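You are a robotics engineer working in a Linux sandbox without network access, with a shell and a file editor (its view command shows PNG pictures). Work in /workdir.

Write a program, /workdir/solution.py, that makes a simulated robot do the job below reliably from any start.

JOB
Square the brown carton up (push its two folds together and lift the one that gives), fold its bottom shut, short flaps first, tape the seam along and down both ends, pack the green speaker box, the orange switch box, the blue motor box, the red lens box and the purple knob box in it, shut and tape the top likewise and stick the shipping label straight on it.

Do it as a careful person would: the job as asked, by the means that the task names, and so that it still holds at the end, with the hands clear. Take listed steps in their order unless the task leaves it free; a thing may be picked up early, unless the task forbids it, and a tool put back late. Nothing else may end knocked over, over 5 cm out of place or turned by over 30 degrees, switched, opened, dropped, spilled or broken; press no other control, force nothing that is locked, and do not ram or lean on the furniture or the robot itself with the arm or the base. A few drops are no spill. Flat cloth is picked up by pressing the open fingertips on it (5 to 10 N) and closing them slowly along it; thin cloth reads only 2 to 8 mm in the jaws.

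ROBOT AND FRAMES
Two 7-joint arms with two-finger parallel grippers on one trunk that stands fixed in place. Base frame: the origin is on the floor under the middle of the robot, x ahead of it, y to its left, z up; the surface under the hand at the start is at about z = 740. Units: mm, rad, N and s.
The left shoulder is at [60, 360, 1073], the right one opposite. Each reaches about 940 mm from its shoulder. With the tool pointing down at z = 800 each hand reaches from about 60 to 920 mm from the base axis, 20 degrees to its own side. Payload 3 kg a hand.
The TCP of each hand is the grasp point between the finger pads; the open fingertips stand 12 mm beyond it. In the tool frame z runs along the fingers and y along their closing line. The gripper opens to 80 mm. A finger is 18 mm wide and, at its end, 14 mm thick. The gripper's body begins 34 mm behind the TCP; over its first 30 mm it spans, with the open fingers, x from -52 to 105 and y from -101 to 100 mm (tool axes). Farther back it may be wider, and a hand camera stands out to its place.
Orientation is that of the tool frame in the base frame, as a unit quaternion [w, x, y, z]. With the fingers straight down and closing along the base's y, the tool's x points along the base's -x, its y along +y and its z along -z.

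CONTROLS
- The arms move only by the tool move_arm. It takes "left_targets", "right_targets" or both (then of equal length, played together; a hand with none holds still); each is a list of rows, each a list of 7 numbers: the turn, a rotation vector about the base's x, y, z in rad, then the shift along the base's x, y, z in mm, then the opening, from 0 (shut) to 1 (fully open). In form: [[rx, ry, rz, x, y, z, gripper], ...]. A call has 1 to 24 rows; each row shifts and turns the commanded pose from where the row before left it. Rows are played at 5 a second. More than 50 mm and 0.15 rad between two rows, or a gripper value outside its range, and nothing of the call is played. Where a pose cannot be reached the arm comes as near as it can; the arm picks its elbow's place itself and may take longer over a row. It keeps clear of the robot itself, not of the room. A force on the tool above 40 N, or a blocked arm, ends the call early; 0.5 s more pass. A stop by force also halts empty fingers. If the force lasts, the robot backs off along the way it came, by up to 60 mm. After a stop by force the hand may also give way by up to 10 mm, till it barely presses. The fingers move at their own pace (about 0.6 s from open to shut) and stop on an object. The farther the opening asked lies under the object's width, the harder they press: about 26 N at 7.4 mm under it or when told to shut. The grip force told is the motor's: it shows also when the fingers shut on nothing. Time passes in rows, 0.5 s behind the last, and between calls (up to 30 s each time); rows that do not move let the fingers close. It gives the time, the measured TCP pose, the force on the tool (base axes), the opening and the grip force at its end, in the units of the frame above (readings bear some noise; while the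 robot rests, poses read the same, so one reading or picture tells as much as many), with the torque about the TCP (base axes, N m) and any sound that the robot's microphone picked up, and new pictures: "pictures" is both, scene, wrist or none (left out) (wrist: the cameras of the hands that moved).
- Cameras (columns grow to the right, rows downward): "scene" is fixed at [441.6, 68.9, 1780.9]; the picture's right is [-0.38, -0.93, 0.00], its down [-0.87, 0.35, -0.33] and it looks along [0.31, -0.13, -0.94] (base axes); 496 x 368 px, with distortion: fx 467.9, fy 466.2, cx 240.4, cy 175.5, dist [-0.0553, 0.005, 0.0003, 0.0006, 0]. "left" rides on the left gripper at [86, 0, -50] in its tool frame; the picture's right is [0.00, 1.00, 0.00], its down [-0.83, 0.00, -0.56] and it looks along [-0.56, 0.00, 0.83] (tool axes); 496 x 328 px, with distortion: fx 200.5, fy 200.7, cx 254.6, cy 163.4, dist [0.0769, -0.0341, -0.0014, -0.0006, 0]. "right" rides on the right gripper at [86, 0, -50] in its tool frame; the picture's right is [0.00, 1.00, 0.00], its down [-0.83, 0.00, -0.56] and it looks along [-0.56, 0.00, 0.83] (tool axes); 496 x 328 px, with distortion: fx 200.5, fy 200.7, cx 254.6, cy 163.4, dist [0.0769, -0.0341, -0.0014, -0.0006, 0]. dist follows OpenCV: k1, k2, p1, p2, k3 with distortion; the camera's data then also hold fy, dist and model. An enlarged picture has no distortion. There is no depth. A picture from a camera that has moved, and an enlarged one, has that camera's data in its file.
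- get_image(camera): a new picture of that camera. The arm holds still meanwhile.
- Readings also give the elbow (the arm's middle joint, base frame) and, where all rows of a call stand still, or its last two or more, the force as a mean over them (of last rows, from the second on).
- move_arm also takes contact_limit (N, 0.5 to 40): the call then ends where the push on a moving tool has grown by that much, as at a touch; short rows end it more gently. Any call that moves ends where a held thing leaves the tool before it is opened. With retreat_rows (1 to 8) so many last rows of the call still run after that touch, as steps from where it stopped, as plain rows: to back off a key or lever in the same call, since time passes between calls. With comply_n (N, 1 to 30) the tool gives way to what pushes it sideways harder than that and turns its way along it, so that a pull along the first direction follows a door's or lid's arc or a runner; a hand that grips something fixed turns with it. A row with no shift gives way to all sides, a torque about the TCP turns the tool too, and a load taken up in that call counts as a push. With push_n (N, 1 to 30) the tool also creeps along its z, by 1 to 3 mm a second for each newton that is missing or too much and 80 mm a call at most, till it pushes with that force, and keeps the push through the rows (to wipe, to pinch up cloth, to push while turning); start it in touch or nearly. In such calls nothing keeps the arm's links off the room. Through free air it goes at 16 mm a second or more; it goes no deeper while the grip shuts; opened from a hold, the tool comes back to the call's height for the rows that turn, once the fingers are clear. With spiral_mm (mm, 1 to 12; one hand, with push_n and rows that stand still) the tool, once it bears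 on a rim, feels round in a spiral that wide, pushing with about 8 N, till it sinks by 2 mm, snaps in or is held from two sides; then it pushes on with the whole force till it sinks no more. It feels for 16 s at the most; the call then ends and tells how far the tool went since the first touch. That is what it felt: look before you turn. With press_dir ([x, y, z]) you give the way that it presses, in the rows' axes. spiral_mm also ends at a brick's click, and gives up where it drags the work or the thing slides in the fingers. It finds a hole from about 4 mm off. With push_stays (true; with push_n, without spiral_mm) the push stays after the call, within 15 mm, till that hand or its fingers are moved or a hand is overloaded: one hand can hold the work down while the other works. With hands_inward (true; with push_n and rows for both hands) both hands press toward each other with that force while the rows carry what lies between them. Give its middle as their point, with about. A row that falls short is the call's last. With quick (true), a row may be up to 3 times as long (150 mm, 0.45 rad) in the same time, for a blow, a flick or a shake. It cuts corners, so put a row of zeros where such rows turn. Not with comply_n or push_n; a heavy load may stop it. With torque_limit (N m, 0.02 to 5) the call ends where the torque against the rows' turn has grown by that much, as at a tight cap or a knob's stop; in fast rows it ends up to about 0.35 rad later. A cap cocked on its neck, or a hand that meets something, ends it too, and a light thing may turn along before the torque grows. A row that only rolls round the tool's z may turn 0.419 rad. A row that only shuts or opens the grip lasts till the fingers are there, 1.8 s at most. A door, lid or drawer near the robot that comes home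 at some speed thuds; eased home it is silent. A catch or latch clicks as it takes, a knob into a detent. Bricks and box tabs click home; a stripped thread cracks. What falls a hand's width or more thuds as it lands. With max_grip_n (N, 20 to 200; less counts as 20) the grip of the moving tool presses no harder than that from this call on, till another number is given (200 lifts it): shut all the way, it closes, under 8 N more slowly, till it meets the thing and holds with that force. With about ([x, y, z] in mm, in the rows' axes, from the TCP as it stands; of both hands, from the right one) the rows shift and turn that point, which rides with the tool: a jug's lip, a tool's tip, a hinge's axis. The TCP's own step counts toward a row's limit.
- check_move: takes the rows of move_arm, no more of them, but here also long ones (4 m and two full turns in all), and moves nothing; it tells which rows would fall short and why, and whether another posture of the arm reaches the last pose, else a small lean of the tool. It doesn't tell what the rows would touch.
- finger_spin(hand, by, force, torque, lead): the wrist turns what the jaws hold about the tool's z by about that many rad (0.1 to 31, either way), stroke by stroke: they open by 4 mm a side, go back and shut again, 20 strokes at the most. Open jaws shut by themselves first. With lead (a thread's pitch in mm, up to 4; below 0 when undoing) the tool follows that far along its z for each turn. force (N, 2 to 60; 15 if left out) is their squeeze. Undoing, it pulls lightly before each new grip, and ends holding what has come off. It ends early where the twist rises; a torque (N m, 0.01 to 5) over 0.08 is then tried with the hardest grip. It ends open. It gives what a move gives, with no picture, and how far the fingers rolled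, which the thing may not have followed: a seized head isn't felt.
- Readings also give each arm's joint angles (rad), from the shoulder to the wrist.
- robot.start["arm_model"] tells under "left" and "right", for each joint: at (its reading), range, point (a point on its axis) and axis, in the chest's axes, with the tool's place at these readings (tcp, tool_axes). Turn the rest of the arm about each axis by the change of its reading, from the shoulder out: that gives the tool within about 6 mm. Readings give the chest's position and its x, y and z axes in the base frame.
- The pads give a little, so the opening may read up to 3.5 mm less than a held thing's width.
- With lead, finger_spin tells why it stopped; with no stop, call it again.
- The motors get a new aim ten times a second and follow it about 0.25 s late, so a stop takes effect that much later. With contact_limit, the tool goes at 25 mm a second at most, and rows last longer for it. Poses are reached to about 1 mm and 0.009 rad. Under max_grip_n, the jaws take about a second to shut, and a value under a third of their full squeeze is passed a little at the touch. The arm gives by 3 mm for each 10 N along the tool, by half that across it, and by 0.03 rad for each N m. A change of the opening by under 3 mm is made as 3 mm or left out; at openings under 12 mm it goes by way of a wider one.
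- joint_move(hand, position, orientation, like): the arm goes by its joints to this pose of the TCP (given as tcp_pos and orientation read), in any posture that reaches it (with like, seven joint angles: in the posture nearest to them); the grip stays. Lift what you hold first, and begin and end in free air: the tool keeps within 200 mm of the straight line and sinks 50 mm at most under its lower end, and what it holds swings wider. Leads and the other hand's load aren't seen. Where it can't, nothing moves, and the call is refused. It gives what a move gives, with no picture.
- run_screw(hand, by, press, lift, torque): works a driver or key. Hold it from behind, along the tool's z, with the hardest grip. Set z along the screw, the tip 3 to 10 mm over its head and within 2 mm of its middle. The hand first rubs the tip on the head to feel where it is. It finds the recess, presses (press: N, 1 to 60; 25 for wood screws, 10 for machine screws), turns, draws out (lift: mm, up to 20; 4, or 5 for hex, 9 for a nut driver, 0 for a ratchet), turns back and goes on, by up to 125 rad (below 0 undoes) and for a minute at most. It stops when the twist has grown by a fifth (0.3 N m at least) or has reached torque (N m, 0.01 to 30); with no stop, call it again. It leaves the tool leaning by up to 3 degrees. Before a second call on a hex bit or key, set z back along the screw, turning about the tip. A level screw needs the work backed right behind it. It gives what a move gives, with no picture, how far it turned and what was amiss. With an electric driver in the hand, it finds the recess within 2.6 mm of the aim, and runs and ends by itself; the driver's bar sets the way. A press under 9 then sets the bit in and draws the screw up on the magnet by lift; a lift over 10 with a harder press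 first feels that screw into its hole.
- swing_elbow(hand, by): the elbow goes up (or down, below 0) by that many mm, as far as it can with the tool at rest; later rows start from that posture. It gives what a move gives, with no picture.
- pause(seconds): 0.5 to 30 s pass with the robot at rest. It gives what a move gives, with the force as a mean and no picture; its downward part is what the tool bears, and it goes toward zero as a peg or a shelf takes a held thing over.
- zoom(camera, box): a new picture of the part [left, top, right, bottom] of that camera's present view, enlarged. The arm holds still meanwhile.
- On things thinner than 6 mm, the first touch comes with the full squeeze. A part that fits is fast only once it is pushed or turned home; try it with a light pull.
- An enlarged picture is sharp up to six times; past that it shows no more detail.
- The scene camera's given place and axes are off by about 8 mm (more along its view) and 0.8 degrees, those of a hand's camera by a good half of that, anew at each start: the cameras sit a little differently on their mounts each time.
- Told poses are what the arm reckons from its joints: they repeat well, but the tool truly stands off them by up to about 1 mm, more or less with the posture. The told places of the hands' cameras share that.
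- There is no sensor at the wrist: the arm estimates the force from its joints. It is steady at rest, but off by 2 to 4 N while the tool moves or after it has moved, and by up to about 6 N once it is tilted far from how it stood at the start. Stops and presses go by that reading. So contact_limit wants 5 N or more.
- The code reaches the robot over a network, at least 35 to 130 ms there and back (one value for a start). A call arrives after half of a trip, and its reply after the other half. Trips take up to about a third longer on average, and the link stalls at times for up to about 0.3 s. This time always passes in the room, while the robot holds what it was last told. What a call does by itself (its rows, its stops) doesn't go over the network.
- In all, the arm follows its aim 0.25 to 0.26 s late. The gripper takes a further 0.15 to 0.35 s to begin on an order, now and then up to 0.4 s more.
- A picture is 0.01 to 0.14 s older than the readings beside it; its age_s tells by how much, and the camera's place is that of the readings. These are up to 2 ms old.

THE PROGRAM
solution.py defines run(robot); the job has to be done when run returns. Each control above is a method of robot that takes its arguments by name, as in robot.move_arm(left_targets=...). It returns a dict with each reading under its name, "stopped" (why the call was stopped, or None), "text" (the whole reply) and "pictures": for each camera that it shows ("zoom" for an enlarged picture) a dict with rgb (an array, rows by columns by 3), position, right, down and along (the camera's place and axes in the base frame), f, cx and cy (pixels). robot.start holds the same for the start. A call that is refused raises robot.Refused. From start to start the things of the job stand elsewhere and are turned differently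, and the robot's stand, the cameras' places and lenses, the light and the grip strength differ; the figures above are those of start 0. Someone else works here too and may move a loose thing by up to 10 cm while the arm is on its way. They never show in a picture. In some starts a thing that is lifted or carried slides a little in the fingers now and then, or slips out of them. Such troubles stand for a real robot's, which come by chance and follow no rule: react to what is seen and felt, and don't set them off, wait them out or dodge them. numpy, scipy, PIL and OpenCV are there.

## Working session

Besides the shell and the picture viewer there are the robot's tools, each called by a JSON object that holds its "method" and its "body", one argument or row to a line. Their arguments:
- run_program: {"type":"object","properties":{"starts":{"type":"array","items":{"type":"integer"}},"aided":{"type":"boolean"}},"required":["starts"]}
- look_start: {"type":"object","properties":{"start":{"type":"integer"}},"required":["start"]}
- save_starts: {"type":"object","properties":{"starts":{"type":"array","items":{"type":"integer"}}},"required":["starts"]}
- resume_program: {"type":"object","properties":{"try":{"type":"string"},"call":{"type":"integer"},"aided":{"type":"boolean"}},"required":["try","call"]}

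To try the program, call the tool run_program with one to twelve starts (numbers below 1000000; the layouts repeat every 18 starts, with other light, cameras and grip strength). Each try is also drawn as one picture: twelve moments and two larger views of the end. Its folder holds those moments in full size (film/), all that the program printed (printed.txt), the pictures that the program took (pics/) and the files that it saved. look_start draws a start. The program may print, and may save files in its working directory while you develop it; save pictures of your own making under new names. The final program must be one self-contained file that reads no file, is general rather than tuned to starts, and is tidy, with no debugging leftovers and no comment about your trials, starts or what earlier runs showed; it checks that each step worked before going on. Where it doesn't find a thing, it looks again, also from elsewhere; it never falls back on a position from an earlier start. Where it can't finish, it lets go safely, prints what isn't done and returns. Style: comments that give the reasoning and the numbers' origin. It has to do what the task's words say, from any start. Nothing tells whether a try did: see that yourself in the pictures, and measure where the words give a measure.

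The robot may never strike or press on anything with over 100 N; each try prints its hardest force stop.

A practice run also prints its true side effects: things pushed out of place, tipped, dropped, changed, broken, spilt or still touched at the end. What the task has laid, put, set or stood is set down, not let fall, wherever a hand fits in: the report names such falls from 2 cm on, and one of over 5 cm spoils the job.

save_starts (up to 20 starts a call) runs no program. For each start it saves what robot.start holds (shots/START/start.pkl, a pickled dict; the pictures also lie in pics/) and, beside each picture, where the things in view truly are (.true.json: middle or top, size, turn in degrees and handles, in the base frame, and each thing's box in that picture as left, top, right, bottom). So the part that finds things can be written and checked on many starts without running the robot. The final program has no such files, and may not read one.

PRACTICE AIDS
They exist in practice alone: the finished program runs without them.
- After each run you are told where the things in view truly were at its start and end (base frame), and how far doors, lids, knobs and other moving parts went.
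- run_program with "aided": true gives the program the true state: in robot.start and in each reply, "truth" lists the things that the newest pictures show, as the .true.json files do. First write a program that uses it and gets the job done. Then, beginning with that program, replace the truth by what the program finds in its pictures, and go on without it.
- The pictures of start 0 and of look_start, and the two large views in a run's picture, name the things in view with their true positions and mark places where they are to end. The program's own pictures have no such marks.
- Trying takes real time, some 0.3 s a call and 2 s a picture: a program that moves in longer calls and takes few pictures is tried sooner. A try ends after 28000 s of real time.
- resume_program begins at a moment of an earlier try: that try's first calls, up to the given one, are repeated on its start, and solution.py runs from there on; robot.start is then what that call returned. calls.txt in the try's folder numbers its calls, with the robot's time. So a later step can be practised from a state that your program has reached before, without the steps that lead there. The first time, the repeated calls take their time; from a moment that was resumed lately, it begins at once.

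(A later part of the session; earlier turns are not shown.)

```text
truly, at the start (base frame, mm): brown carton middle [695.0, -23.0, 742.0], turned -91.0 degrees; green speaker box middle [569.0, 240.0, 757.0], turned 124.0 degrees; brown carton inside top [651.0, -22.0, 818.0], turned -91.0 degrees; orange switch box middle [627.0, 381.0, 757.0], turned 32.0 degrees; blue motor box middle [800.0, 323.0, 757.0], turned -111.0 degrees; red lens box middle [686.0, 258.0, 757.0], turned -84.0 degrees; purple knob box middle [765.0, 206.0, 757.0], turned 100.0 degrees; shipping label middle [931.0, -307.0, 815.0], turned -87.0 degrees; brown carton back bottom flap middle [605.0, -172.0, 751.0], turned to 0.0 degrees (shut 90.0, open 0.0); brown carton front bottom flap middle [606.0, -22.0, 742.0], turned to 0.0 degrees (shut 90.0, open 0.0); brown carton back wall middle [693.0, -173.0, 751.0], turned to 178.0 degrees (shut 90.0, open 0.0); brown carton left bottom flap middle [611.0, 13.0, 748.0], turned to 0.0 degrees (shut 90.0, open 0.0); brown carton left wall middle [696.0, 12.0, 748.0], turned to 2.0 degrees (shut 90.0, open 0.0); brown carton back top flap middle [782.0, -174.0, 751.0], turned to 0.0 degrees (shut 90.0, open 0.0); brown carton front top flap middle [784.0, -24.0, 742.0], turned to 0.0 degrees (shut 90.0, open 0.0); brown carton left top flap middle [781.0, 11.0, 748.0], turned to 0.0 degrees (shut 90.0, open 0.0)
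truly, at the end (base frame, mm): brown carton middle [730.0, 28.0, 792.0], turned -66.0 degrees; shipping label middle [628.0, -23.0, 845.0], turned 23.0 degrees; brown carton right top flap middle [690.0, -73.0, 839.0], turned to 89.7 degrees (shut 90.0, open 0.0); brown carton left top flap middle [632.0, 63.0, 839.0], turned to 89.7 degrees (shut 90.0, open 0.0); brown carton right wall middle [706.0, -107.0, 792.0], turned to 88.0 degrees (shut 90.0, open 0.0); brown carton left wall middle [616.0, 97.0, 792.0], turned to 88.0 degrees (shut 90.0, open 0.0); red tape gun middle [729.0, -476.0, 769.0], turned 4.0 degrees; brown carton back top flap middle [627.0, -23.0, 843.0], turned to 90.0 degrees (shut 90.0, open 0.0); brown carton front top flap middle [695.0, 13.0, 843.0], turned to 90.0 degrees (shut 90.0, open 0.0); brown carton back wall middle [592.0, -38.0, 792.0], turned to 92.0 degrees (shut 90.0, open 0.0); label feeder middle [957.0, -306.0, 777.0], turned -87.0 degrees
truly, parts that move: brown carton back bottom flap turns from 90 (shut) to 0 (open) degrees: 0 at the start, -2.3 to 90.2 on the way, 90 at the end; brown carton front bottom flap turns from 90 (shut) to 0 (open) degrees: 0 at the start, 0 to 90.2 on the way, 90 at the end; brown carton back wall turns from 90 (shut) to 0 (open) degrees: 178 at the start, 45 to 178 on the way, 92 at the end; brown carton left bottom flap turns from 90 (shut) to 0 (open) degrees: 0 at the start, 0 to 146.6 on the way, 89.7 at the end; brown carton left wall turns from 90 (shut) to 0 (open) degrees: 2 at the start, 2 to 135 on the way, 88 at the end; brown carton back top flap turns from 90 (shut) to 0 (open) degrees: 0 at the start, -89.8 to 90.3 on the way, 90 at the end; brown carton front top flap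 turns from 90 (shut) to 0 (open) degrees: 0 at the start, -91.2 to 90.3 on the way, 90 at the end; brown carton left top flap turns from 90 (shut) to 0 (open) degrees: 0 at the start, -108.7 to 106.5 on the way, 89.7 at the end
Drawing back: (stopped in row 15 (right hand): the held thing left the tool; the commanded pose is now the measured one)
DONE []

start 6019: the program ran to its end; ended at 1569 s after 882 calls; force stops 0; side effects: none; picture: runs/087_start6019/film.png
truly, at the start (base frame, mm): brown carton middle [672.0, 37.0, 742.0], turned -91.0 degrees; green speaker box middle [613.0, 223.0, 757.0], turned -65.0 degrees; brown carton inside top [628.0, 37.0, 818.0], turned -91.0 degrees; orange switch box middle [602.0, 334.0, 757.0], turned -34.0 degrees; blue motor box middle [733.0, 201.0, 757.0], turned -168.0 degrees; red lens box middle [712.0, 387.0, 757.0], turned 113.0 degrees; purple knob box middle [868.0, 366.0, 757.0], turned 147.0 degrees; shipping label middle [894.0, -304.0, 815.0], turned -87.0 degrees; brown carton back bottom flap middle [582.0, -112.0, 751.0], turned to 0.0 degrees (shut 90.0, open 0.0); brown carton right bottom flap middle [586.0, -148.0, 744.0], turned to -0.0 degrees (shut 90.0, open 0.0); brown carton front bottom flap middle [583.0, 37.0, 742.0], turned to 0.0 degrees (shut 90.0, open 0.0); brown carton left bottom flap middle [588.0, 73.0, 748.0], turned to 0.0 degrees (shut 90.0, open 0.0); brown carton back wall middle [671.0, -113.0, 751.0], turned to 178.0 degrees (shut 90.0, open 0.0); brown carton left wall middle [673.0, 72.0, 748.0], turned to 2.0 degrees (shut 90.0, open 0.0); brown carton back top flap middle [760.0, -114.0, 751.0], turned to 0.0 degrees (shut 90.0, open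 0.0); brown carton front top flap middle [761.0, 36.0, 742.0], turned to 0.0 degrees (shut 90.0, open 0.0)
truly, at the end (base frame, mm): brown carton middle [728.0, 28.0, 792.0], turned -66.0 degrees; shipping label middle [627.0, -23.0, 845.0], turned 23.0 degrees; brown carton right top flap middle [688.0, -73.0, 839.0], turned to 89.7 degrees (shut 90.0, open 0.0); brown carton left top flap middle [630.0, 63.0, 839.0], turned to 89.7 degrees (shut 90.0, open 0.0); brown carton right wall middle [704.0, -108.0, 792.0], turned to 88.2 degrees (shut 90.0, open 0.0); brown carton left wall middle [614.0, 97.0, 792.0], turned to 88.2 degrees (shut 90.0, open 0.0); brown carton back top flap middle [624.0, -23.0, 843.0], turned to 89.9 degrees (shut 90.0, open 0.0); red tape gun middle [776.0, -472.0, 769.0], turned 5.0 degrees; brown carton front top flap middle [693.0, 12.0, 843.0], turned to 89.9 degrees (shut 90.0, open 0.0); label feeder middle [920.0, -303.0, 777.0], turned -87.0 degrees; brown carton back wall middle [589.0, -38.0, 792.0], turned to 91.8 degrees (shut 90.0, open 0.0)
truly, parts that move: brown carton back bottom flap turns from 90 (shut) to 0 (open) degrees: 0 at the start, -2.3 to 90.3 on the way, 90 at the end; brown carton right bottom flap turns from 90 (shut) to 0 (open) degrees: -0 at the start, -0 to 157.7 on the way, 89.7 at the end; brown carton front bottom flap turns from 90 (shut) to 0 (open) degrees: 0 at the start, 0 to 90.3 on the way, 90 at the end; brown carton left bottom flap turns from 90 (shut) to 0 (open) degrees: 0 at the start, 0 to 146.6 on the way, 89.7 at the end; brown carton back wall turns from 90 (shut) to 0 (open) degrees: 178 at the start, 45 to 178 on the way, 91.8 at the end; brown carton left wall turns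 from 90 (shut) to 0 (open) degrees: 2 at the start, 2 to 135 on the way, 88.2 at the end; brown carton back top flap turns from 90 (shut) to 0 (open) degrees: 0 at the start, -88.9 to 90 on the way, 89.9 at the end; brown carton front top flap turns from 90 (shut) to 0 (open) degrees: 0 at the start, -91.4 to 90 on the way, 89.9 at the end
DONE []

start 6020: the program ran to its end; ended at 1504 s after 819 calls; force stops 0; side effects: none; picture: runs/087_start6020/film.png
truly, at the start (base frame, mm): brown carton middle [707.0, -70.0, 742.0], turned -105.0 degrees; green speaker box middle [592.0, 164.0, 757.0], turned -125.0 degrees; brown carton inside top [663.0, -58.0, 818.0], turned -105.0 degrees; orange switch box middle [590.0, 340.0, 757.0], turned -126.0 degrees; blue motor box middle [842.0, 260.0, 757.0], turned 50.0 degrees; red lens box middle [718.0, 331.0, 757.0], turned -141.0 degrees; purple knob box middle [795.0, 105.0, 757.0], turned -26.0 degrees; shipping label middle [907.0, -381.0, 815.0], turned -91.0 degrees; brown carton back wall middle [669.0, -215.0, 751.0], turned to 178.0 degrees (shut 90.0, open 0.0); brown carton back bottom flap middle [583.0, -192.0, 751.0], turned to 0.0 degrees (shut 90.0, open 0.0); brown carton right wall middle [660.0, -249.0, 744.0], turned to 2.0 degrees (shut 90.0, open 0.0); brown carton right bottom flap middle [577.0, -227.0, 744.0], turned to -0.0 degrees (shut 90.0, open 0.0); brown carton back top flap middle [754.0, -237.0, 751.0], turned to 0.0 degrees (shut 90.0, open 0.0); brown carton right top flap middle [742.0, -270.0, 744.0], turned to -0.0 degrees (shut 90.0, open 0.0); brown carton front bottom flap middle [621.0, -47.0, 742.0], turned to 0.0 degrees (shut 90.0, open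 0.0); brown carton left wall middle [716.0, -36.0, 748.0], turned to 2.0 degrees (shut 90.0, open 0.0)
truly, at the end (base frame, mm): brown carton middle [730.0, 28.0, 792.0], turned -66.0 degrees; shipping label middle [629.0, -20.0, 845.0], turned 23.0 degrees; brown carton right top flap middle [690.0, -73.0, 839.0], turned to 89.7 degrees (shut 90.0, open 0.0); brown carton left top flap middle [632.0, 62.0, 839.0], turned to 89.7 degrees (shut 90.0, open 0.0); brown carton right wall middle [706.0, -108.0, 792.0], turned to 88.1 degrees (shut 90.0, open 0.0); brown carton left wall middle [615.0, 97.0, 792.0], turned to 88.1 degrees (shut 90.0, open 0.0); brown carton back top flap middle [627.0, -23.0, 843.0], turned to 90.0 degrees (shut 90.0, open 0.0); brown carton front top flap middle [695.0, 13.0, 843.0], turned to 90.0 degrees (shut 90.0, open 0.0); red tape gun middle [682.0, -518.0, 769.0], turned 10.0 degrees; brown carton back wall middle [592.0, -39.0, 792.0], turned to 91.9 degrees (shut 90.0, open 0.0); label feeder middle [933.0, -381.0, 777.0], turned -91.0 degrees
truly, parts that move: brown carton back wall turns from 90 (shut) to 0 (open) degrees: 178 at the start, 45 to 178 on the way, 91.9 at the end; brown carton back bottom flap turns from 90 (shut) to 0 (open) degrees: 0 at the start, -2.3 to 90.4 on the way, 90 at the end; brown carton right wall turns from 90 (shut) to 0 (open) degrees: 2 at the start, 2 to 135 on the way, 88.1 at the end; brown carton right bottom flap turns from 90 (shut) to 0 (open) degrees: -0 at the start, -0 to 151.6 on the way, 89.7 at the end; brown carton back top flap turns from 90 (shut) to 0 (open) degrees: 0 at the start, -90 to 90.2 on the way, 90 at the end; brown carton right top flap turns from 90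 (shut) to 0 (open) degrees: -0 at the start, -108.9 to 106.3 on the way, 89.7 at the end; brown carton front bottom flap turns from 90 (shut) to 0 (open) degrees: 0 at the start, 0 to 90.3 on the way, 90 at the end; brown carton left wall turns from 90 (shut) to 0 (open) degrees: 2 at the start, 2 to 104.5 on the way, 88.1 at the end
DONE []

start 6021: the program ran to its end; ended at 1855 s after 1021 calls; force stops 1, the hardest at 54 N; side effects: none; picture: runs/087_start6021/film.png
truly, at the start (base frame, mm): brown carton middle [682.0, -68.0, 742.0], turned -77.0 degrees; green speaker box middle [624.0, 160.0, 757.0], turned 40.0 degrees; brown carton inside top [639.0, -77.0, 818.0], turned -77.0 degrees; orange switch box middle [859.0, 228.0, 757.0], turned 3.0 degrees; blue motor box middle [717.0, 139.0, 757.0], turned -88.0 degrees; red lens box middle [755.0, 339.0, 757.0], turned -88.0 degrees; purple knob box middle [834.0, 114.0, 757.0], turned 76.0 degrees; shipping label middle [947.0, -366.0, 815.0], turned -105.0 degrees; brown carton back bottom flap middle [628.0, -233.0, 751.0], turned to 0.0 degrees (shut 90.0, open 0.0); brown carton back wall middle [715.0, -214.0, 751.0], turned to 178.0 degrees (shut 90.0, open 0.0); brown carton front bottom flap middle [596.0, -87.0, 742.0], turned to 0.0 degrees (shut 90.0, open 0.0); brown carton left bottom flap middle [592.0, -52.0, 748.0], turned to 0.0 degrees (shut 90.0, open 0.0); brown carton left wall middle [675.0, -33.0, 748.0], turned to 2.0 degrees (shut 90.0, open 0.0); brown carton back top flap middle [802.0, -194.0, 751.0], turned to 0.0 degrees (shut 90.0, open 0.0); brown carton front top flap middle [769.0, -48.0, 742.0], turned to 0.0 degrees (shut 90.0,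 open 0.0); brown carton left top flap middle [757.0, -15.0, 748.0], turned to 0.0 degrees (shut 90.0, open 0.0)
truly, at the end (base frame, mm): brown carton middle [729.0, 28.0, 792.0], turned -66.0 degrees; shipping label middle [628.0, -22.0, 846.0], turned 24.0 degrees; brown carton right top flap middle [689.0, -73.0, 839.0], turned to 89.7 degrees (shut 90.0, open 0.0); brown carton left top flap middle [631.0, 63.0, 839.0], turned to 89.7 degrees (shut 90.0, open 0.0); brown carton right wall middle [705.0, -107.0, 792.0], turned to 88.3 degrees (shut 90.0, open 0.0); brown carton left wall middle [615.0, 97.0, 792.0], turned to 88.3 degrees (shut 90.0, open 0.0); brown carton back top flap middle [626.0, -22.0, 843.0], turned to 89.5 degrees (shut 90.0, open 0.0); brown carton front top flap middle [695.0, 13.0, 844.0], turned to 89.3 degrees (shut 90.0, open 0.0); red tape gun middle [720.0, -508.0, 769.0], turned 9.0 degrees; brown carton back wall middle [591.0, -38.0, 792.0], turned to 91.7 degrees (shut 90.0, open 0.0); label feeder middle [972.0, -373.0, 777.0], turned -105.0 degrees
truly, parts that move: brown carton back bottom flap turns from 90 (shut) to 0 (open) degrees: 0 at the start, -2.2 to 90.3 on the way, 90 at the end; brown carton back wall turns from 90 (shut) to 0 (open) degrees: 178 at the start, 45 to 178 on the way, 91.7 at the end; brown carton front bottom flap turns from 90 (shut) to 0 (open) degrees: 0 at the start, 0 to 90.3 on the way, 90 at the end; brown carton left bottom flap turns from 90 (shut) to 0 (open) degrees: 0 at the start, 0 to 147 on the way, 89.7 at the end; brown carton left wall turns from 90 (shut) to 0 (open) degrees: 2 at the start, 2 to 135 on the way, 88.3 at the end; brown carton back top flap turns from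 90 (shut) to 0 (open) degrees: 0 at the start, -89.8 to 89.6 on the way, 89.5 at the end; brown carton front top flap turns from 90 (shut) to 0 (open) degrees: 0 at the start, -91.5 to 89.5 on the way, 89.3 at the end; brown carton left top flap turns from 90 (shut) to 0 (open) degrees: 0 at the start, -107.4 to 107.2 on the way, 89.7 at the end
Drawing back: the blue box has moved
Drawing back: (stopped in row 4 (right hand): the held thing left the tool; the commanded pose is now the measured one)
Drawing back: (stopped in row 3 (right hand): the held thing left the tool; the commanded pose is now the measured one)
DONE []

start 6022: the program ran to its end; ended at 1841 s after 1039 calls; force stops 0; side effects: none; picture: runs/087_start6022/film.png
truly, at the start (base frame, mm): brown carton middle [672.0, -103.0, 742.0], turned -100.0 degrees; green speaker box middle [576.0, 96.0, 757.0], turned 167.0 degrees; brown carton inside top [628.0, -95.0, 818.0], turned -100.0 degrees; orange switch box middle [562.0, 209.0, 757.0], turned 51.0 degrees; blue motor box middle [740.0, 98.0, 757.0], turned 79.0 degrees; red lens box middle [868.0, 183.0, 757.0], turned -11.0 degrees; purple knob box middle [682.0, 228.0, 757.0], turned -38.0 degrees; shipping label middle [907.0, -422.0, 815.0], turned -94.0 degrees; brown carton back wall middle [647.0, -250.0, 751.0], turned to 178.0 degrees (shut 90.0, open 0.0); brown carton back bottom flap middle [559.0, -236.0, 751.0], turned to 0.0 degrees (shut 90.0, open 0.0); brown carton right bottom flap middle [557.0, -271.0, 744.0], turned to -0.0 degrees (shut 90.0, open 0.0); brown carton front bottom flap middle [584.0, -88.0, 742.0], turned to 0.0 degrees (shut 90.0, open 0.0); brown carton left wall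 middle [678.0, -68.0, 748.0], turned to 2.0 degrees (shut 90.0, open 0.0); brown carton left bottom flap middle [594.0, -54.0, 748.0], turned to 0.0 degrees (shut 90.0, open 0.0); brown carton back top flap middle [735.0, -265.0, 751.0], turned to 0.0 degrees (shut 90.0, open 0.0); brown carton front top flap middle [759.0, -117.0, 742.0], turned to 0.0 degrees (shut 90.0, open 0.0)
truly, at the end (base frame, mm): brown carton middle [729.0, 28.0, 792.0], turned -66.0 degrees; shipping label middle [629.0, -20.0, 845.0], turned 23.0 degrees; brown carton right top flap middle [688.0, -73.0, 839.0], turned to 89.7 degrees (shut 90.0, open 0.0); brown carton left top flap middle [631.0, 63.0, 839.0], turned to 89.7 degrees (shut 90.0, open 0.0); brown carton right wall middle [705.0, -108.0, 792.0], turned to 87.9 degrees (shut 90.0, open 0.0); brown carton left wall middle [615.0, 97.0, 792.0], turned to 87.9 degrees (shut 90.0, open 0.0); brown carton back top flap middle [625.0, -23.0, 843.0], turned to 90.0 degrees (shut 90.0, open 0.0); brown carton front top flap middle [694.0, 13.0, 843.0], turned to 90.0 degrees (shut 90.0, open 0.0); brown carton back wall middle [590.0, -39.0, 792.0], turned to 92.1 degrees (shut 90.0, open 0.0); label feeder middle [933.0, -424.0, 777.0], turned -94.0 degrees; leaflet middle [963.0, -96.0, 873.0], turned -93.0 degrees; brown carton front bottom flap middle [694.0, 13.0, 742.0], turned to 90.0 degrees (shut 90.0, open 0.0); red tape gun middle [752.0, -599.0, 769.0], turned -1.0 degrees
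truly, parts that move: brown carton back wall turns from 90 (shut) to 0 (open) degrees: 178 at the start, 45 to 178 on the way, 92.1 at the end; brown carton back bottom flap turns from 90 (shut) to 0 (open) degrees: 0 at the start, -2.3 to 90.4 on the way, 90 at the end; brown carton right bottom flap turns from 90 (shut) to 0 (open) degrees: -0 at the start, -0 to 151.5 on the way, 89.7 at the end; brown carton front bottom flap turns from 90 (shut) to 0 (open) degrees: 0 at the start, 0 to 90.4 on the way, 90 at the end; brown carton left wall turns from 90 (shut) to 0 (open) degrees: 2 at the start, 2 to 135 on the way, 87.9 at the end; brown carton left bottom flap turns from 90 (shut) to 0 (open) degrees: 0 at the start, 0 to 153.3 on the way, 89.7 at the end; brown carton back top flap turns from 90 (shut) to 0 (open) degrees: 0 at the start, -91.3 to 90.1 on the way, 90 at the end; brown carton front top flap turns from 90 (shut) to 0 (open) degrees: 0 at the start, -91.5 to 90 on the way, 90 at the end
Drawing back: (stopped in row 2 (left hand): the held thing left the tool; the commanded pose is now the measured one)
Drawing back: the green box has moved
Drawing back: the green box lay under the carton's flaps
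Drawing back: (stopped in row 4 (left hand): the held thing left the tool; the commanded pose is now the measured one)
Drawing back: the tape gun has slid in the fingers
DONE []

start 6024: the program ran to its end; ended at 1511 s after 838 calls; force stops 0; side effects: none; picture: runs/087_start6024/film.png
truly, at the start (base frame, mm): brown carton middle [700.0, 65.0, 742.0], turned -90.0 degrees; green speaker box middle [649.0, 310.0, 757.0], turned -117.0 degrees; brown carton inside top [655.0, 65.0, 818.0], turned -90.0 degrees; orange switch box middle [640.0, 418.0, 757.0], turned 77.0 degrees; blue motor box middle [837.0, 366.0, 757.0], turned 125.0 degrees; red lens box middle [758.0, 228.0, 757.0], turned -175.0 degrees; purple knob box middle [539.0, 319.0, 757.0], turned 87.0 degrees; shipping label middle [870.0, -245.0, 815.0], turned -90.0 degrees; brown carton back bottom flap middle [611.0, -85.0, 751.0], turned to 0.0 degrees (shut 90.0, open 0.0); brown carton front bottom flap middle [611.0, 65.0, 742.0], turned to 0.0 degrees (shut 90.0, open 0.0); brown carton left bottom flap middle [615.0, 100.0, 748.0], turned to 0.0 degrees (shut 90.0, open 0.0); brown carton back wall middle [700.0, -85.0, 751.0], turned to 178.0 degrees (shut 90.0, open 0.0); brown carton left wall middle [700.0, 100.0, 748.0], turned to 2.0 degrees (shut 90.0, open 0.0); brown carton back top flap middle [789.0, -85.0, 751.0], turned to 0.0 degrees (shut 90.0, open 0.0); brown carton front top flap middle [789.0, 65.0, 742.0], turned to 0.0 degrees (shut 90.0, open 0.0); brown carton left top flap middle [785.0, 100.0, 748.0], turned to 0.0 degrees (shut 90.0, open 0.0)
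truly, at the end (base frame, mm): brown carton middle [703.0, 29.0, 792.0], turned -66.0 degrees; shipping label middle [603.0, -22.0, 846.0], turned 24.0 degrees; red tape gun middle [701.0, -401.0, 769.0], turned 11.0 degrees; brown carton right top flap middle [664.0, -72.0, 839.0], turned to 89.7 degrees (shut 90.0, open 0.0); brown carton left top flap middle [605.0, 63.0, 839.0], turned to 89.7 degrees (shut 90.0, open 0.0); brown carton right wall middle [680.0, -106.0, 792.0], turned to 88.1 degrees (shut 90.0, open 0.0); brown carton left wall middle [588.0, 97.0, 792.0], turned to 88.1 degrees (shut 90.0, open 0.0); brown carton front top flap middle [669.0, 14.0, 843.0], turned to 89.4 degrees (shut 90.0, open 0.0); brown carton back top flap middle [600.0, -23.0, 843.0], turned to 89.6 degrees (shut 90.0, open 0.0); label feeder middle [896.0, -245.0, 777.0], turned -90.0 degrees; brown carton back wall middle [565.0, -38.0, 792.0], turned to 91.9 degrees (shut 90.0, open 0.0)
truly, parts that move: brown carton back bottom flap turns from 90 (shut) to 0 (open) degrees: 0 at the start, -2.3 to 90.3 on the way, 90 at the end; brown carton front bottom flap turns from 90 (shut) to 0 (open) degrees: 0 at the start, -0.3 to 90.3 on the way, 90 at the end; brown carton left bottom flap turns from 90 (shut) to 0 (open) degrees: 0 at the start, 0 to 147.8 on the way, 89.7 at the end; brown carton back wall turns from 90 (shut) to 0 (open) degrees: 178 at the start, 45 to 178 on the way, 91.9 at the end; brown carton left wall turns from 90 (shut) to 0 (open) degrees: 2 at the start, 2 to 135 on the way, 88.1 at the end; brown carton back top flap turns from 90 (shut) to 0 (open) degrees: 0 at the start, -90.9 to 89.7 on the way, 89.6 at the end; brown carton front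 top flap turns from 90 (shut) to 0 (open) degrees: 0 at the start, -91 to 89.4 on the way, 89.4 at the end; brown carton left top flap turns from 90 (shut) to 0 (open) degrees: 0 at the start, -108.6 to 107.2 on the way, 89.7 at the end
Drawing back: (stopped in row 14 (right hand): the held thing left the tool; the commanded pose is now the measured one)
DONE []

start 6026: the program ran to its end; ended at 1918 s after 1038 calls; force stops 0; side effects: none; picture: runs/087_start6026/film.png
truly, at the start (base frame, mm): brown carton middle [701.0, -19.0, 742.0], turned -104.0 degrees; green speaker box middle [806.0, 150.0, 757.0], turned -12.0 degrees; brown carton inside top [658.0, -8.0, 818.0], turned -104.0 degrees; orange switch box middle [634.0, 316.0, 757.0], turned -6.0 degrees; blue motor box middle [706.0, 162.0, 757.0], turned 3.0 degrees; red lens box middle [720.0, 312.0, 757.0], turned -85.0 degrees; purple knob box middle [809.0, 262.0, 757.0], turned 82.0 degrees; shipping label middle [870.0, -295.0, 815.0], turned -90.0 degrees; brown carton back bottom flap middle [578.0, -142.0, 751.0], turned to 0.0 degrees (shut 90.0, open 0.0); brown carton right bottom flap middle [573.0, -177.0, 744.0], turned to -0.0 degrees (shut 90.0, open 0.0); brown carton back wall middle [664.0, -164.0, 751.0], turned to 178.0 degrees (shut 90.0, open 0.0); brown carton front bottom flap middle [615.0, 3.0, 742.0], turned to 0.0 degrees (shut 90.0, open 0.0); brown carton back top flap middle [750.0, -186.0, 751.0], turned to 0.0 degrees (shut 90.0, open 0.0); brown carton left bottom flap middle [628.0, 36.0, 748.0], turned to 0.0 degrees (shut 90.0, open 0.0); brown carton left wall middle [710.0, 15.0, 748.0], turned to 2.0 degrees (shut 90.0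, open 0.0); brown carton front top flap middle [788.0, -41.0, 742.0], turned to 0.0 degrees (shut 90.0, open 0.0)
truly, at the end (base frame, mm): brown carton middle [706.0, 27.0, 792.0], turned -66.0 degrees; shipping label middle [605.0, -20.0, 846.0], turned 24.0 degrees; brown carton right top flap middle [666.0, -74.0, 839.0], turned to 89.6 degrees (shut 90.0, open 0.0); red tape gun middle [670.0, -457.0, 769.0], turned 13.0 degrees; brown carton right wall middle [682.0, -108.0, 792.0], turned to 88.1 degrees (shut 90.0, open 0.0); brown carton left top flap middle [608.0, 62.0, 839.0], turned to 89.6 degrees (shut 90.0, open 0.0); brown carton left wall middle [592.0, 97.0, 792.0], turned to 88.1 degrees (shut 90.0, open 0.0); brown carton back top flap middle [603.0, -23.0, 844.0], turned to 88.6 degrees (shut 90.0, open 0.0); brown carton front top flap middle [671.0, 12.0, 844.0], turned to 88.4 degrees (shut 90.0, open 0.0); label feeder middle [896.0, -295.0, 777.0], turned -90.0 degrees; brown carton back wall middle [568.0, -39.0, 792.0], turned to 91.9 degrees (shut 90.0, open 0.0)
truly, parts that move: brown carton back bottom flap turns from 90 (shut) to 0 (open) degrees: 0 at the start, -2.3 to 90.3 on the way, 90 at the end; brown carton right bottom flap turns from 90 (shut) to 0 (open) degrees: -0 at the start, -0 to 151.3 on the way, 89.7 at the end; brown carton back wall turns from 90 (shut) to 0 (open) degrees: 178 at the start, 45 to 178 on the way, 91.9 at the end; brown carton front bottom flap turns from 90 (shut) to 0 (open) degrees: 0 at the start, 0 to 90.3 on the way, 90 at the end; brown carton back top flap turns from 90 (shut) to 0 (open) degrees: 0 at the start, -90.4 to 88.7 on the way, 88.6 at the end; brown carton left bottom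 flap turns from 90 (shut) to 0 (open) degrees: 0 at the start, 0 to 145.6 on the way, 89.7 at the end; brown carton left wall turns from 90 (shut) to 0 (open) degrees: 2 at the start, 2 to 135 on the way, 88.1 at the end; brown carton front top flap turns from 90 (shut) to 0 (open) degrees: 0 at the start, -91.5 to 89.2 on the way, 88.4 at the end
Drawing back: (stopped in row 20 (right hand): the held thing left the tool; the commanded pose is now the measured one)
Drawing back: (stopped in row 1 (right hand): the held thing left the tool; the commanded pose is now the measured one)
Drawing back: (stopped in row 4 (right hand): the held thing left the tool; the commanded pose is now the measured one)
DONE []

start 6027: the program ran to its end; ended at 1462 s after 834 calls; force stops 0; side effects: none; picture: runs/087_start6027/film.png
truly, at the start (base frame, mm): brown carton middle [707.0, -33.0, 742.0], turned -87.0 degrees; green speaker box middle [571.0, 127.0, 757.0], turned -59.0 degrees; brown carton inside top [663.0, -35.0, 818.0], turned -87.0 degrees; orange switch box middle [598.0, 234.0, 757.0], turned 136.0 degrees; blue motor box middle [774.0, 277.0, 757.0], turned 24.0 degrees; red lens box middle [708.0, 387.0, 757.0], turned -73.0 degrees; purple knob box middle [766.0, 157.0, 757.0], turned 139.0 degrees; shipping label middle [915.0, -356.0, 815.0], turned -108.0 degrees; brown carton back bottom flap middle [626.0, -187.0, 751.0], turned to 0.0 degrees (shut 90.0, open 0.0); brown carton back wall middle [715.0, -183.0, 751.0], turned to 178.0 degrees (shut 90.0, open 0.0); brown carton front bottom flap middle [619.0, -37.0, 742.0], turned to 0.0 degrees (shut 90.0, open 0.0); brown carton left bottom flap middle [621.0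, -2.0, 748.0], turned to 0.0 degrees (shut 90.0, open 0.0); brown carton left wall middle [706.0, 2.0, 748.0], turned to 2.0 degrees (shut 90.0, open 0.0); brown carton back top flap middle [804.0, -178.0, 751.0], turned to 0.0 degrees (shut 90.0, open 0.0); brown carton front top flap middle [796.0, -28.0, 742.0], turned to 0.0 degrees (shut 90.0, open 0.0); brown carton left top flap middle [790.0, 6.0, 748.0], turned to 0.0 degrees (shut 90.0, open 0.0)
truly, at the end (base frame, mm): brown carton middle [728.0, 27.0, 792.0], turned -66.0 degrees; shipping label middle [630.0, -24.0, 845.0], turned 24.0 degrees; brown carton right top flap middle [687.0, -74.0, 839.0], turned to 89.7 degrees (shut 90.0, open 0.0); brown carton left top flap middle [630.0, 62.0, 839.0], turned to 89.7 degrees (shut 90.0, open 0.0); brown carton right wall middle [704.0, -108.0, 792.0], turned to 88.0 degrees (shut 90.0, open 0.0); brown carton left wall middle [614.0, 97.0, 792.0], turned to 88.0 degrees (shut 90.0, open 0.0); brown carton back top flap middle [624.0, -24.0, 843.0], turned to 90.0 degrees (shut 90.0, open 0.0); brown carton front top flap middle [693.0, 12.0, 843.0], turned to 89.9 degrees (shut 90.0, open 0.0); brown carton back wall middle [589.0, -39.0, 792.0], turned to 92.0 degrees (shut 90.0, open 0.0); red tape gun middle [713.0, -550.0, 769.0], turned 1.0 degrees; label feeder middle [940.0, -364.0, 777.0], turned -108.0 degrees
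truly, parts that move: brown carton back bottom flap turns from 90 (shut) to 0 (open) degrees: 0 at the start, -2.2 to 90.3 on the way, 90 at the end; brown carton back wall turns from 90 (shut) to 0 (open) degrees: 178 at the start, 45 to 178 on the way, 92 at the end; brown carton front bottom flap turns from 90 (shut) to 0 (open) degrees: 0 at the start, 0 to 90.3 on the way, 90 at the end; brown carton left bottom flap turns from 90 (shut) to 0 (open) degrees: 0 at the start, 0 to 147.5 on the way, 89.7 at the end; brown carton left wall turns from 90 (shut) to 0 (open) degrees: 2 at the start, 2 to 135 on the way, 88 at the end; brown carton back top flap turns from 90 (shut) to 0 (open) degrees: 0 at the start, -91.6 to 90 on the way, 90 at the end; brown carton front top flap turns from 90 (shut) to 0 (open) degrees: 0 at the start, -91.4 to 90 on the way, 89.9 at the end; brown carton left top flap turns from 90 (shut) to 0 (open) degrees: 0 at the start, -108.9 to 107.5 on the way, 89.7 at the end
DONE []

start 6029: the program ran to its end; ended at 1629 s after 908 calls; force stops 0; side effects: none; picture: runs/087_start6029/film.png
truly, at the start (base frame, mm): brown carton middle [693.0, -176.0, 742.0], turned -98.0 degrees; green speaker box middle [555.0, 66.0, 757.0], turned 34.0 degrees; brown carton inside top [649.0, -170.0, 818.0], turned -98.0 degrees; orange switch box middle [586.0, 236.0, 757.0], turned 157.0 degrees; blue motor box middle [646.0, 73.0, 757.0], turned -95.0 degrees; red lens box middle [684.0, 242.0, 757.0], turned 67.0 degrees; purple knob box middle [809.0, 165.0, 757.0], turned -140.0 degrees; shipping label middle [930.0, -463.0, 815.0], turned -115.0 degrees; brown carton back bottom flap middle [585.0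, -312.0, 751.0], turned to 0.0 degrees (shut 90.0, open 0.0); brown carton front bottom flap middle [605.0, -164.0, 742.0], turned to 0.0 degrees (shut 90.0, open 0.0); brown carton left bottom flap middle [614.0, -130.0, 748.0], turned to 0.0 degrees (shut 90.0, open 0.0); brown carton back wall middle [673.0, -324.0, 751.0], turned to 178.0 degrees (shut 90.0, open 0.0); brown carton right bottom flap middle [584.0, -348.0, 744.0], turned to -0.0 degrees (shut 90.0, open 0.0); brown carton left wall middle [698.0, -141.0, 748.0], turned to 2.0 degrees (shut 90.0, open 0.0); brown carton right wall middle [668.0, -359.0, 744.0], turned to 2.0 degrees (shut 90.0, open 0.0); brown carton back top flap middle [761.0, -336.0, 751.0], turned to 0.0 degrees (shut 90.0, open 0.0)
truly, at the end (base frame, mm): brown carton middle [730.0, 28.0, 792.0], turned -66.0 degrees; shipping label middle [626.0, -20.0, 845.0], turned 24.0 degrees; brown carton right top flap middle [691.0, -73.0, 839.0], turned to 89.7 degrees (shut 90.0, open 0.0); brown carton left top flap middle [632.0, 62.0, 839.0], turned to 89.7 degrees (shut 90.0, open 0.0); brown carton right wall middle [707.0, -107.0, 792.0], turned to 88.0 degrees (shut 90.0, open 0.0); brown carton left wall middle [615.0, 96.0, 792.0], turned to 88.0 degrees (shut 90.0, open 0.0); brown carton back top flap middle [627.0, -24.0, 843.0], turned to 89.4 degrees (shut 90.0, open 0.0); brown carton front top flap middle [695.0, 13.0, 844.0], turned to 89.2 degrees (shut 90.0, open 0.0); brown carton back wall middle [592.0, -39.0, 792.0], turned to 92.0 degrees (shut 90.0, open 0.0); leaflet middle [965.0, -155.0, 873.0], turned -91.0 degrees; label feeder middle [954.0, -474.0, 777.0], turned -115.0 degrees; red tape gun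 middle [689.0, -645.0, 769.0], turned 18.0 degrees
truly, parts that move: brown carton back bottom flap turns from 90 (shut) to 0 (open) degrees: 0 at the start, -2.3 to 90.3 on the way, 90 at the end; brown carton front bottom flap turns from 90 (shut) to 0 (open) degrees: 0 at the start, -0.6 to 90.3 on the way, 90 at the end; brown carton left bottom flap turns from 90 (shut) to 0 (open) degrees: 0 at the start, 0 to 147.7 on the way, 89.7 at the end; brown carton back wall turns from 90 (shut) to 0 (open) degrees: 178 at the start, 45 to 178 on the way, 92 at the end; brown carton right bottom flap turns from 90 (shut) to 0 (open) degrees: -0 at the start, -0 to 152.3 on the way, 89.7 at the end; brown carton left wall turns from 90 (shut) to 0 (open) degrees: 2 at the start, 2 to 104.5 on the way, 88 at the end; brown carton right wall turns from 90 (shut) to 0 (open) degrees: 2 at the start, 2 to 135 on the way, 88 at the end; brown carton back top flap turns from 90 (shut) to 0 (open) degrees: 0 at the start, -92.1 to 89.4 on the way, 89.4 at the end
Drawing back: (stopped in row 16 (right hand): the held thing left the tool; the commanded pose is now the measured one)
DONE []
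```

```bash
cd /workdir; grep -n -B4 -A5 '! .*passed its limit' runs/087_start6021/log.txt | cut -c1-210; echo; grep -n -B8 -A4 'Drawing back.*out of reach' runs/087_start6012/log.txt | cut -c1-210; echo; grep -c '! .*passed its limit' runs/07[469]*/log.txt runs/08[057]*/log.txt | grep -v ':0'; grep -h -A1 '! .*passed its limit' runs/07[469]*/log.txt runs/08[057]*/log.txt | grep -v '^--' | cut -c1-130
```

```text
92-402 press 42 -16.0 L [ 0.7 -0.2 12.4] R [ 1.2 -4.6  2.6]  4.7366282968325955
93-407 press 25 -16.0 L [ 1.6 -0.5 11.2] R [-0.1 -4.   1.8]  1.9527477932341637
94-412 press 7 -16.0 L [ 0.7 -0.4 12.1] R [-0.1 -2.7 -3.1]  2.7608784148889116
95-414 in hand 0.46 L [ 0.3  0.  12.2] R [-2.4 -0.8 -3.1]  
96:   ! 416 stopped in row 7 (right hand): the force on the tool passed its limit at 54 N (the readings are from after the []
97-      left [621.2  72.7 933.5] F [ 1.4 -0.5  1.6] T [-0.2  0.2 -0.2] q 0.16 0.33 0.31 2.13 1.65 0.41 0.96
98-      right [ 720.6 -354.3  947.8] F [-1.8 -2.4 -2.1] T [-0.1  0.1 -0.2] q 0.71 0.74 -1.0 2.11 2.25 1.5 -1.29
99-   ! 418 stopped in row 3 (right hand): the held thing left the tool; the commanded pose is now the measured one []
100-      left [620.8  73.6 933.3] F [0.5 0.7 1.7] T [-0.1  0.  -0.2] q 0.16 0.33 0.31 2.13 1.65 0.41 0.96
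101-      right [ 672.7 -444.6  804.4] F [-0.7  0.1  0.9] T [-0.  -0.   0.1] q 0.74 1.02 -1.06 1.95 1.63 1.15 1.02

29-      left [827.1 205.2 787.2] F [ 0.3 -0.2 -0.6] T [0.1 0.  0.1] q -0.07 1.05 0.2 1.44 -1.13 0.01 -2.25
30-      right [ 670.1 -300.4 1060.6] F [ 1.  -0.8 -2. ] T [-0.1 -0.1 -0.1] q 0.01 0.2 0.09 1.83 -0.02 1.1 0.11
31-78 dragged L [ 0.3 -0.2 -0.6] R [ 1.  -0.8 -2. ] 
32-83 search L [-0.2  0.8 -1.9] R [ 0.3 -1.2 -2.3]  blue box (array([863.6, 188. ,  74.1,  75. ,  50. ,  34. ]), 1.0)
33-83 blue L [-0.2  0.8 -1.9] R [ 0.3 -1.2 -2.3]  [863.6 188.   74.1] None [-77.3  20.7   0. ]
34-   ! 85  ['row 8 (row 8: the arm is stretched; short by 7.0 mm and 0.14 rad)']
35-      left [860.2 188.3 906.2] F [ 0.  -0.1 -1.8] T [ 0.  -0.1  0.1] q 0.25 1.31 0.23 0.42 -0.63 1.4 -1.57
36-      right [ 670.  -300.8 1060.3] F [ 1.5 -0.5 -2. ] T [-0.2  0.2 -0.1] q 0.01 0.2 0.09 1.83 -0.02 1.1 0.11
37:Drawing back: a move was cut short (out of reach)
38-94 search L [ 0.3 -0.4 -1.4] R [ 0.3  0.9 -1.5]  blue box (array([865. , 187.9,  73.7,  75. ,  50. ,  34. ]), 1.0)
39-94 blue L [ 0.3 -0.4 -1.4] R [ 0.3  0.9 -1.5]  [865.  187.9  73.7] None [-67.2  67.2   0. ]
40-   ! 97 stopped in row 6 (left hand): the force on the tool changed by as much as was asked; the commanded pose now li []
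41-      left [875.3 178.  789.6] F [ 0.4 -1.3  0.2] T [0.2 0.1 0.1] q -0.11 1.22 0.41 1.17 -1.02 0.24 -2.51

runs/074_start2017/log.txt:6
runs/074_start2030/log.txt:1
runs/076_start3006/log.txt:2
runs/076_start3007/log.txt:4
runs/076_start3009/log.txt:1
runs/076_start3021/log.txt:1
runs/079_start4030/log.txt:2
runs/080_start4014/log.txt:2
runs/080_start4021/log.txt:1
runs/080_start4023/log.txt:1
runs/080_start4026/log.txt:2
runs/080_start4028/log.txt:1
runs/087_start6021/log.txt:1
   ! 54 stopped in row 11 (left hand): the force on the tool passed its limit at 40 N (the readings are from after the []
      left [688.6 339.3 787.8] F [1.  0.  1.4] T [-0.1  0.1 -0.1] q -0.43 0.71 0.43 1.98 -0.7 0.41 -2.59
   ! 91 stopped in row 10 (left hand): the force on the tool passed its limit at 40 N (the readings are from after the []
      left [649.9 317.8 787.6] F [ 1.1 -0.6  1.2] T [0.1 0.  0. ] q -0.46 0.65 0.47 2.11 -0.76 0.34 -2.67
   ! 101 stopped in row 8 (left hand): the force on the tool passed its limit at 40 N (the readings are from after the  []
      left [650.1 338.5 787.7] F [-1.3  0.3 -0.1] T [ 0.  -0.2  0.1] q -0.47 0.64 0.44 2.12 -0.72 0.33 -2.68
   ! 111 stopped in row 6 (left hand): the force on the tool passed its limit at 40 N (the readings are from after the  []
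      left [651.  346.9 787.7] F [-1.1  0.6  2.7] T [-0.2  0.1 -0.1] q -0.43 0.62 0.39 2.12 -0.68 0.32 -2.62
   ! 145 stopped in row 13 (left hand): the force on the tool passed its limit at 40 N (the readings are from after the []
      left [664.  330.3 787.8] F [-3.6  1.6  3.3] T [-0.4 -0.2  0. ] q -0.48 0.68 0.48 2.06 -0.74 0.37 -2.73
   ! 1296 stopped in row 4 (right hand): the force on the tool passed its limit at 42 N (the readings are from after the []
      left [599.8  75.2 860.1] F [ 1.3 -0.3  1. ] T [-0.3  0.  -0.1] q 0.22 0.45 0.23 2.13 1.82 0.48 0.7
   ! 28 stopped in row 3 (left hand): the force on the tool passed its limit at 40 N (the readings are from after the  []
      left [727.5 321.8 787.8] F [-2.3 -2.8  2.3] T [ 0.4 -0.1 -0. ] q -0.45 0.82 0.51 1.82 -0.78 0.48 -2.64
   ! 269 stopped in row 7 (right hand): the force on the tool passed its limit at 42 N (the readings are from after the []
      left [629.8  79.2 937.4] F [ 1.3 -5.   7.5] T [ 0.8  0.6 -0.1] q 0.22 0.33 0.19 2.12 1.56 0.52 0.98
   ! 556 stopped in row 17 (left hand): the force on the tool passed its limit at 40 N (the readings are from after the []
      left [694.  117.9 889.3] F [-0.5 -0.5  0.7] T [ 0.4  0.2 -0.1] q 0.0 0.62 0.39 1.74 -0.19 0.78 -1.14
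   ! 96 stopped in row 19 (left hand): the force on the tool passed its limit at 40 N (the readings are from after the []
      left [662.2 306.5 787.8] F [ 0.  -0.2  0.3] T [0.  0.1 0.1] q -0.33 0.64 0.37 2.07 -0.68 0.35 -2.52
   ! 108 stopped in row 8 (left hand): the force on the tool passed its limit at 40 N (the readings are from after the  []
      left [661.2 312.2 787.8] F [2.3 0.3 0.9] T [-0.1  0.  -0. ] q -0.46 0.68 0.49 2.07 -0.77 0.38 -2.65
   ! 132 stopped in row 5 (left hand): the force on the tool passed its limit at 40 N (the readings are from after the  []
      left [665.1 317.2 787.8] F [-6.7  0.2  9.7] T [-0.3  0.1 -0.2] q -0.45 0.68 0.47 2.05 -0.75 0.38 -2.64
   ! 142 stopped in row 7 (left hand): the force on the tool passed its limit at 40 N (the readings are from after the  []
      left [666.4 343.7 788. ] F [0.4 0.1 0.2] T [0.  0.1 0. ] q -0.5 0.68 0.47 2.06 -0.74 0.37 -2.68
   ! 28 stopped in row 24 (left hand): the force on the tool passed its limit at 40 N (the readings are from after the []
      left [743.1  92.8 789.2] F [-0.5  1.4  0.6] T [-0.1 -0.2  0. ] q -0.02 0.92 0.39 1.64 -1.08 0.31 -2.24
   ! 92 stopped in row 8 (left hand): the force on the tool passed its limit at 40 N (the readings are from after the  []
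      left [ 623.9  -13.8 1038.1] F [-0.5  0.4  1.7] T [-0. -0. -0.] q -0.07 0.65 0.88 1.46 -0.5 1.35 0.2
   ! 644 stopped in row 1 (left hand): the force on the tool passed its limit at 40 N (the readings are from after the  []
      left [690.2 171.5 811.3] F [ 0.9 -0.2 -0.2] T [0.  0.2 0.1] q -0.13 0.7 0.36 1.94 -1.11 0.27 -1.8
   ! 741 stopped in row 5 (left hand): the force on the tool passed its limit at 40 N (the readings are from after the  []
      left [701.2 204.1 787.5] F [ 3.1 -2.2  1.3] T [ 0.1  0.4 -0.1] q -0.26 0.86 0.53 1.69 -0.34 0.77 -1.72
   ! 568 stopped in row 3 (left hand): the force on the tool passed its limit at 43 N (the readings are from after the  []
      left [682.8 -11.1 814.4] F [-2.1  0.8  7.1] T [0.3 0.2 0.1] q 0.02 0.9 0.57 1.65 -0.97 0.51 -2.52
   ! 580 stopped in row 4 (left hand): the force on the tool passed its limit at 40 N (the readings are from after the  []
      left [643.1 226.5 856.4] F [1.4 3.2 7. ] T [-0.3  0.3 -0.1] q -0.39 0.51 0.6 2.15 -1.25 0.47 -1.56
   ! 589 stopped in row 8 (left hand): the force on the tool passed its limit at 40 N (the readings are from after the  []
      left [679.2 -14.2 816.1] F [-0.7  2.7  2. ] T [-0.   0.  -0.2] q 0.0 0.9 0.58 1.68 -0.95 0.47 -2.54
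   ! 58 stopped in row 18 (left hand): the force on the tool passed its limit at 40 N (the readings are from after the []
      left [789.8 158.8 789.1] F [0.1 0.9 3.1] T [-0.1  0.1  0.2] q 0.02 0.97 0.16 1.57 -1.09 -0.01 -2.3
   ! 567 stopped in row 6 (left hand): the force on the tool passed its limit at 40 N (the readings are from after the  []
      left [661.5   5.7 794.9] F [-1.4  0.2  3.2] T [ 0.1 -0.1  0.2] q 0.25 0.83 0.37 1.66 -1.02 0.7 -1.42
   ! 831 stopped in row 6 (left hand): the force on the tool passed its limit at 40 N (the readings are from after the  []
      left [660.7   5.6 793.8] F [-2.2  1.1  3.4] T [-0.1 -0.1  0.1] q 0.22 0.84 0.41 1.66 -1.06 0.71 -1.4
   ! 427 stopped in row 15 (left hand): the force on the tool passed its limit at 41 N (the readings are from after the []
      left [657.  116.5 929.7] F [-1.2  1.2  4.4] T [ 0.2 -0.   0. ] q -0.21 0.47 0.62 1.96 -0.32 0.64 -0.98
   ! 416 stopped in row 7 (right hand): the force on the tool passed its limit at 54 N (the readings are from after the []
      left [621.2  72.7 933.5] F [ 1.4 -0.5  1.6] T [-0.2  0.2 -0.2] q 0.16 0.33 0.31 2.13 1.65 0.41 0.96
```

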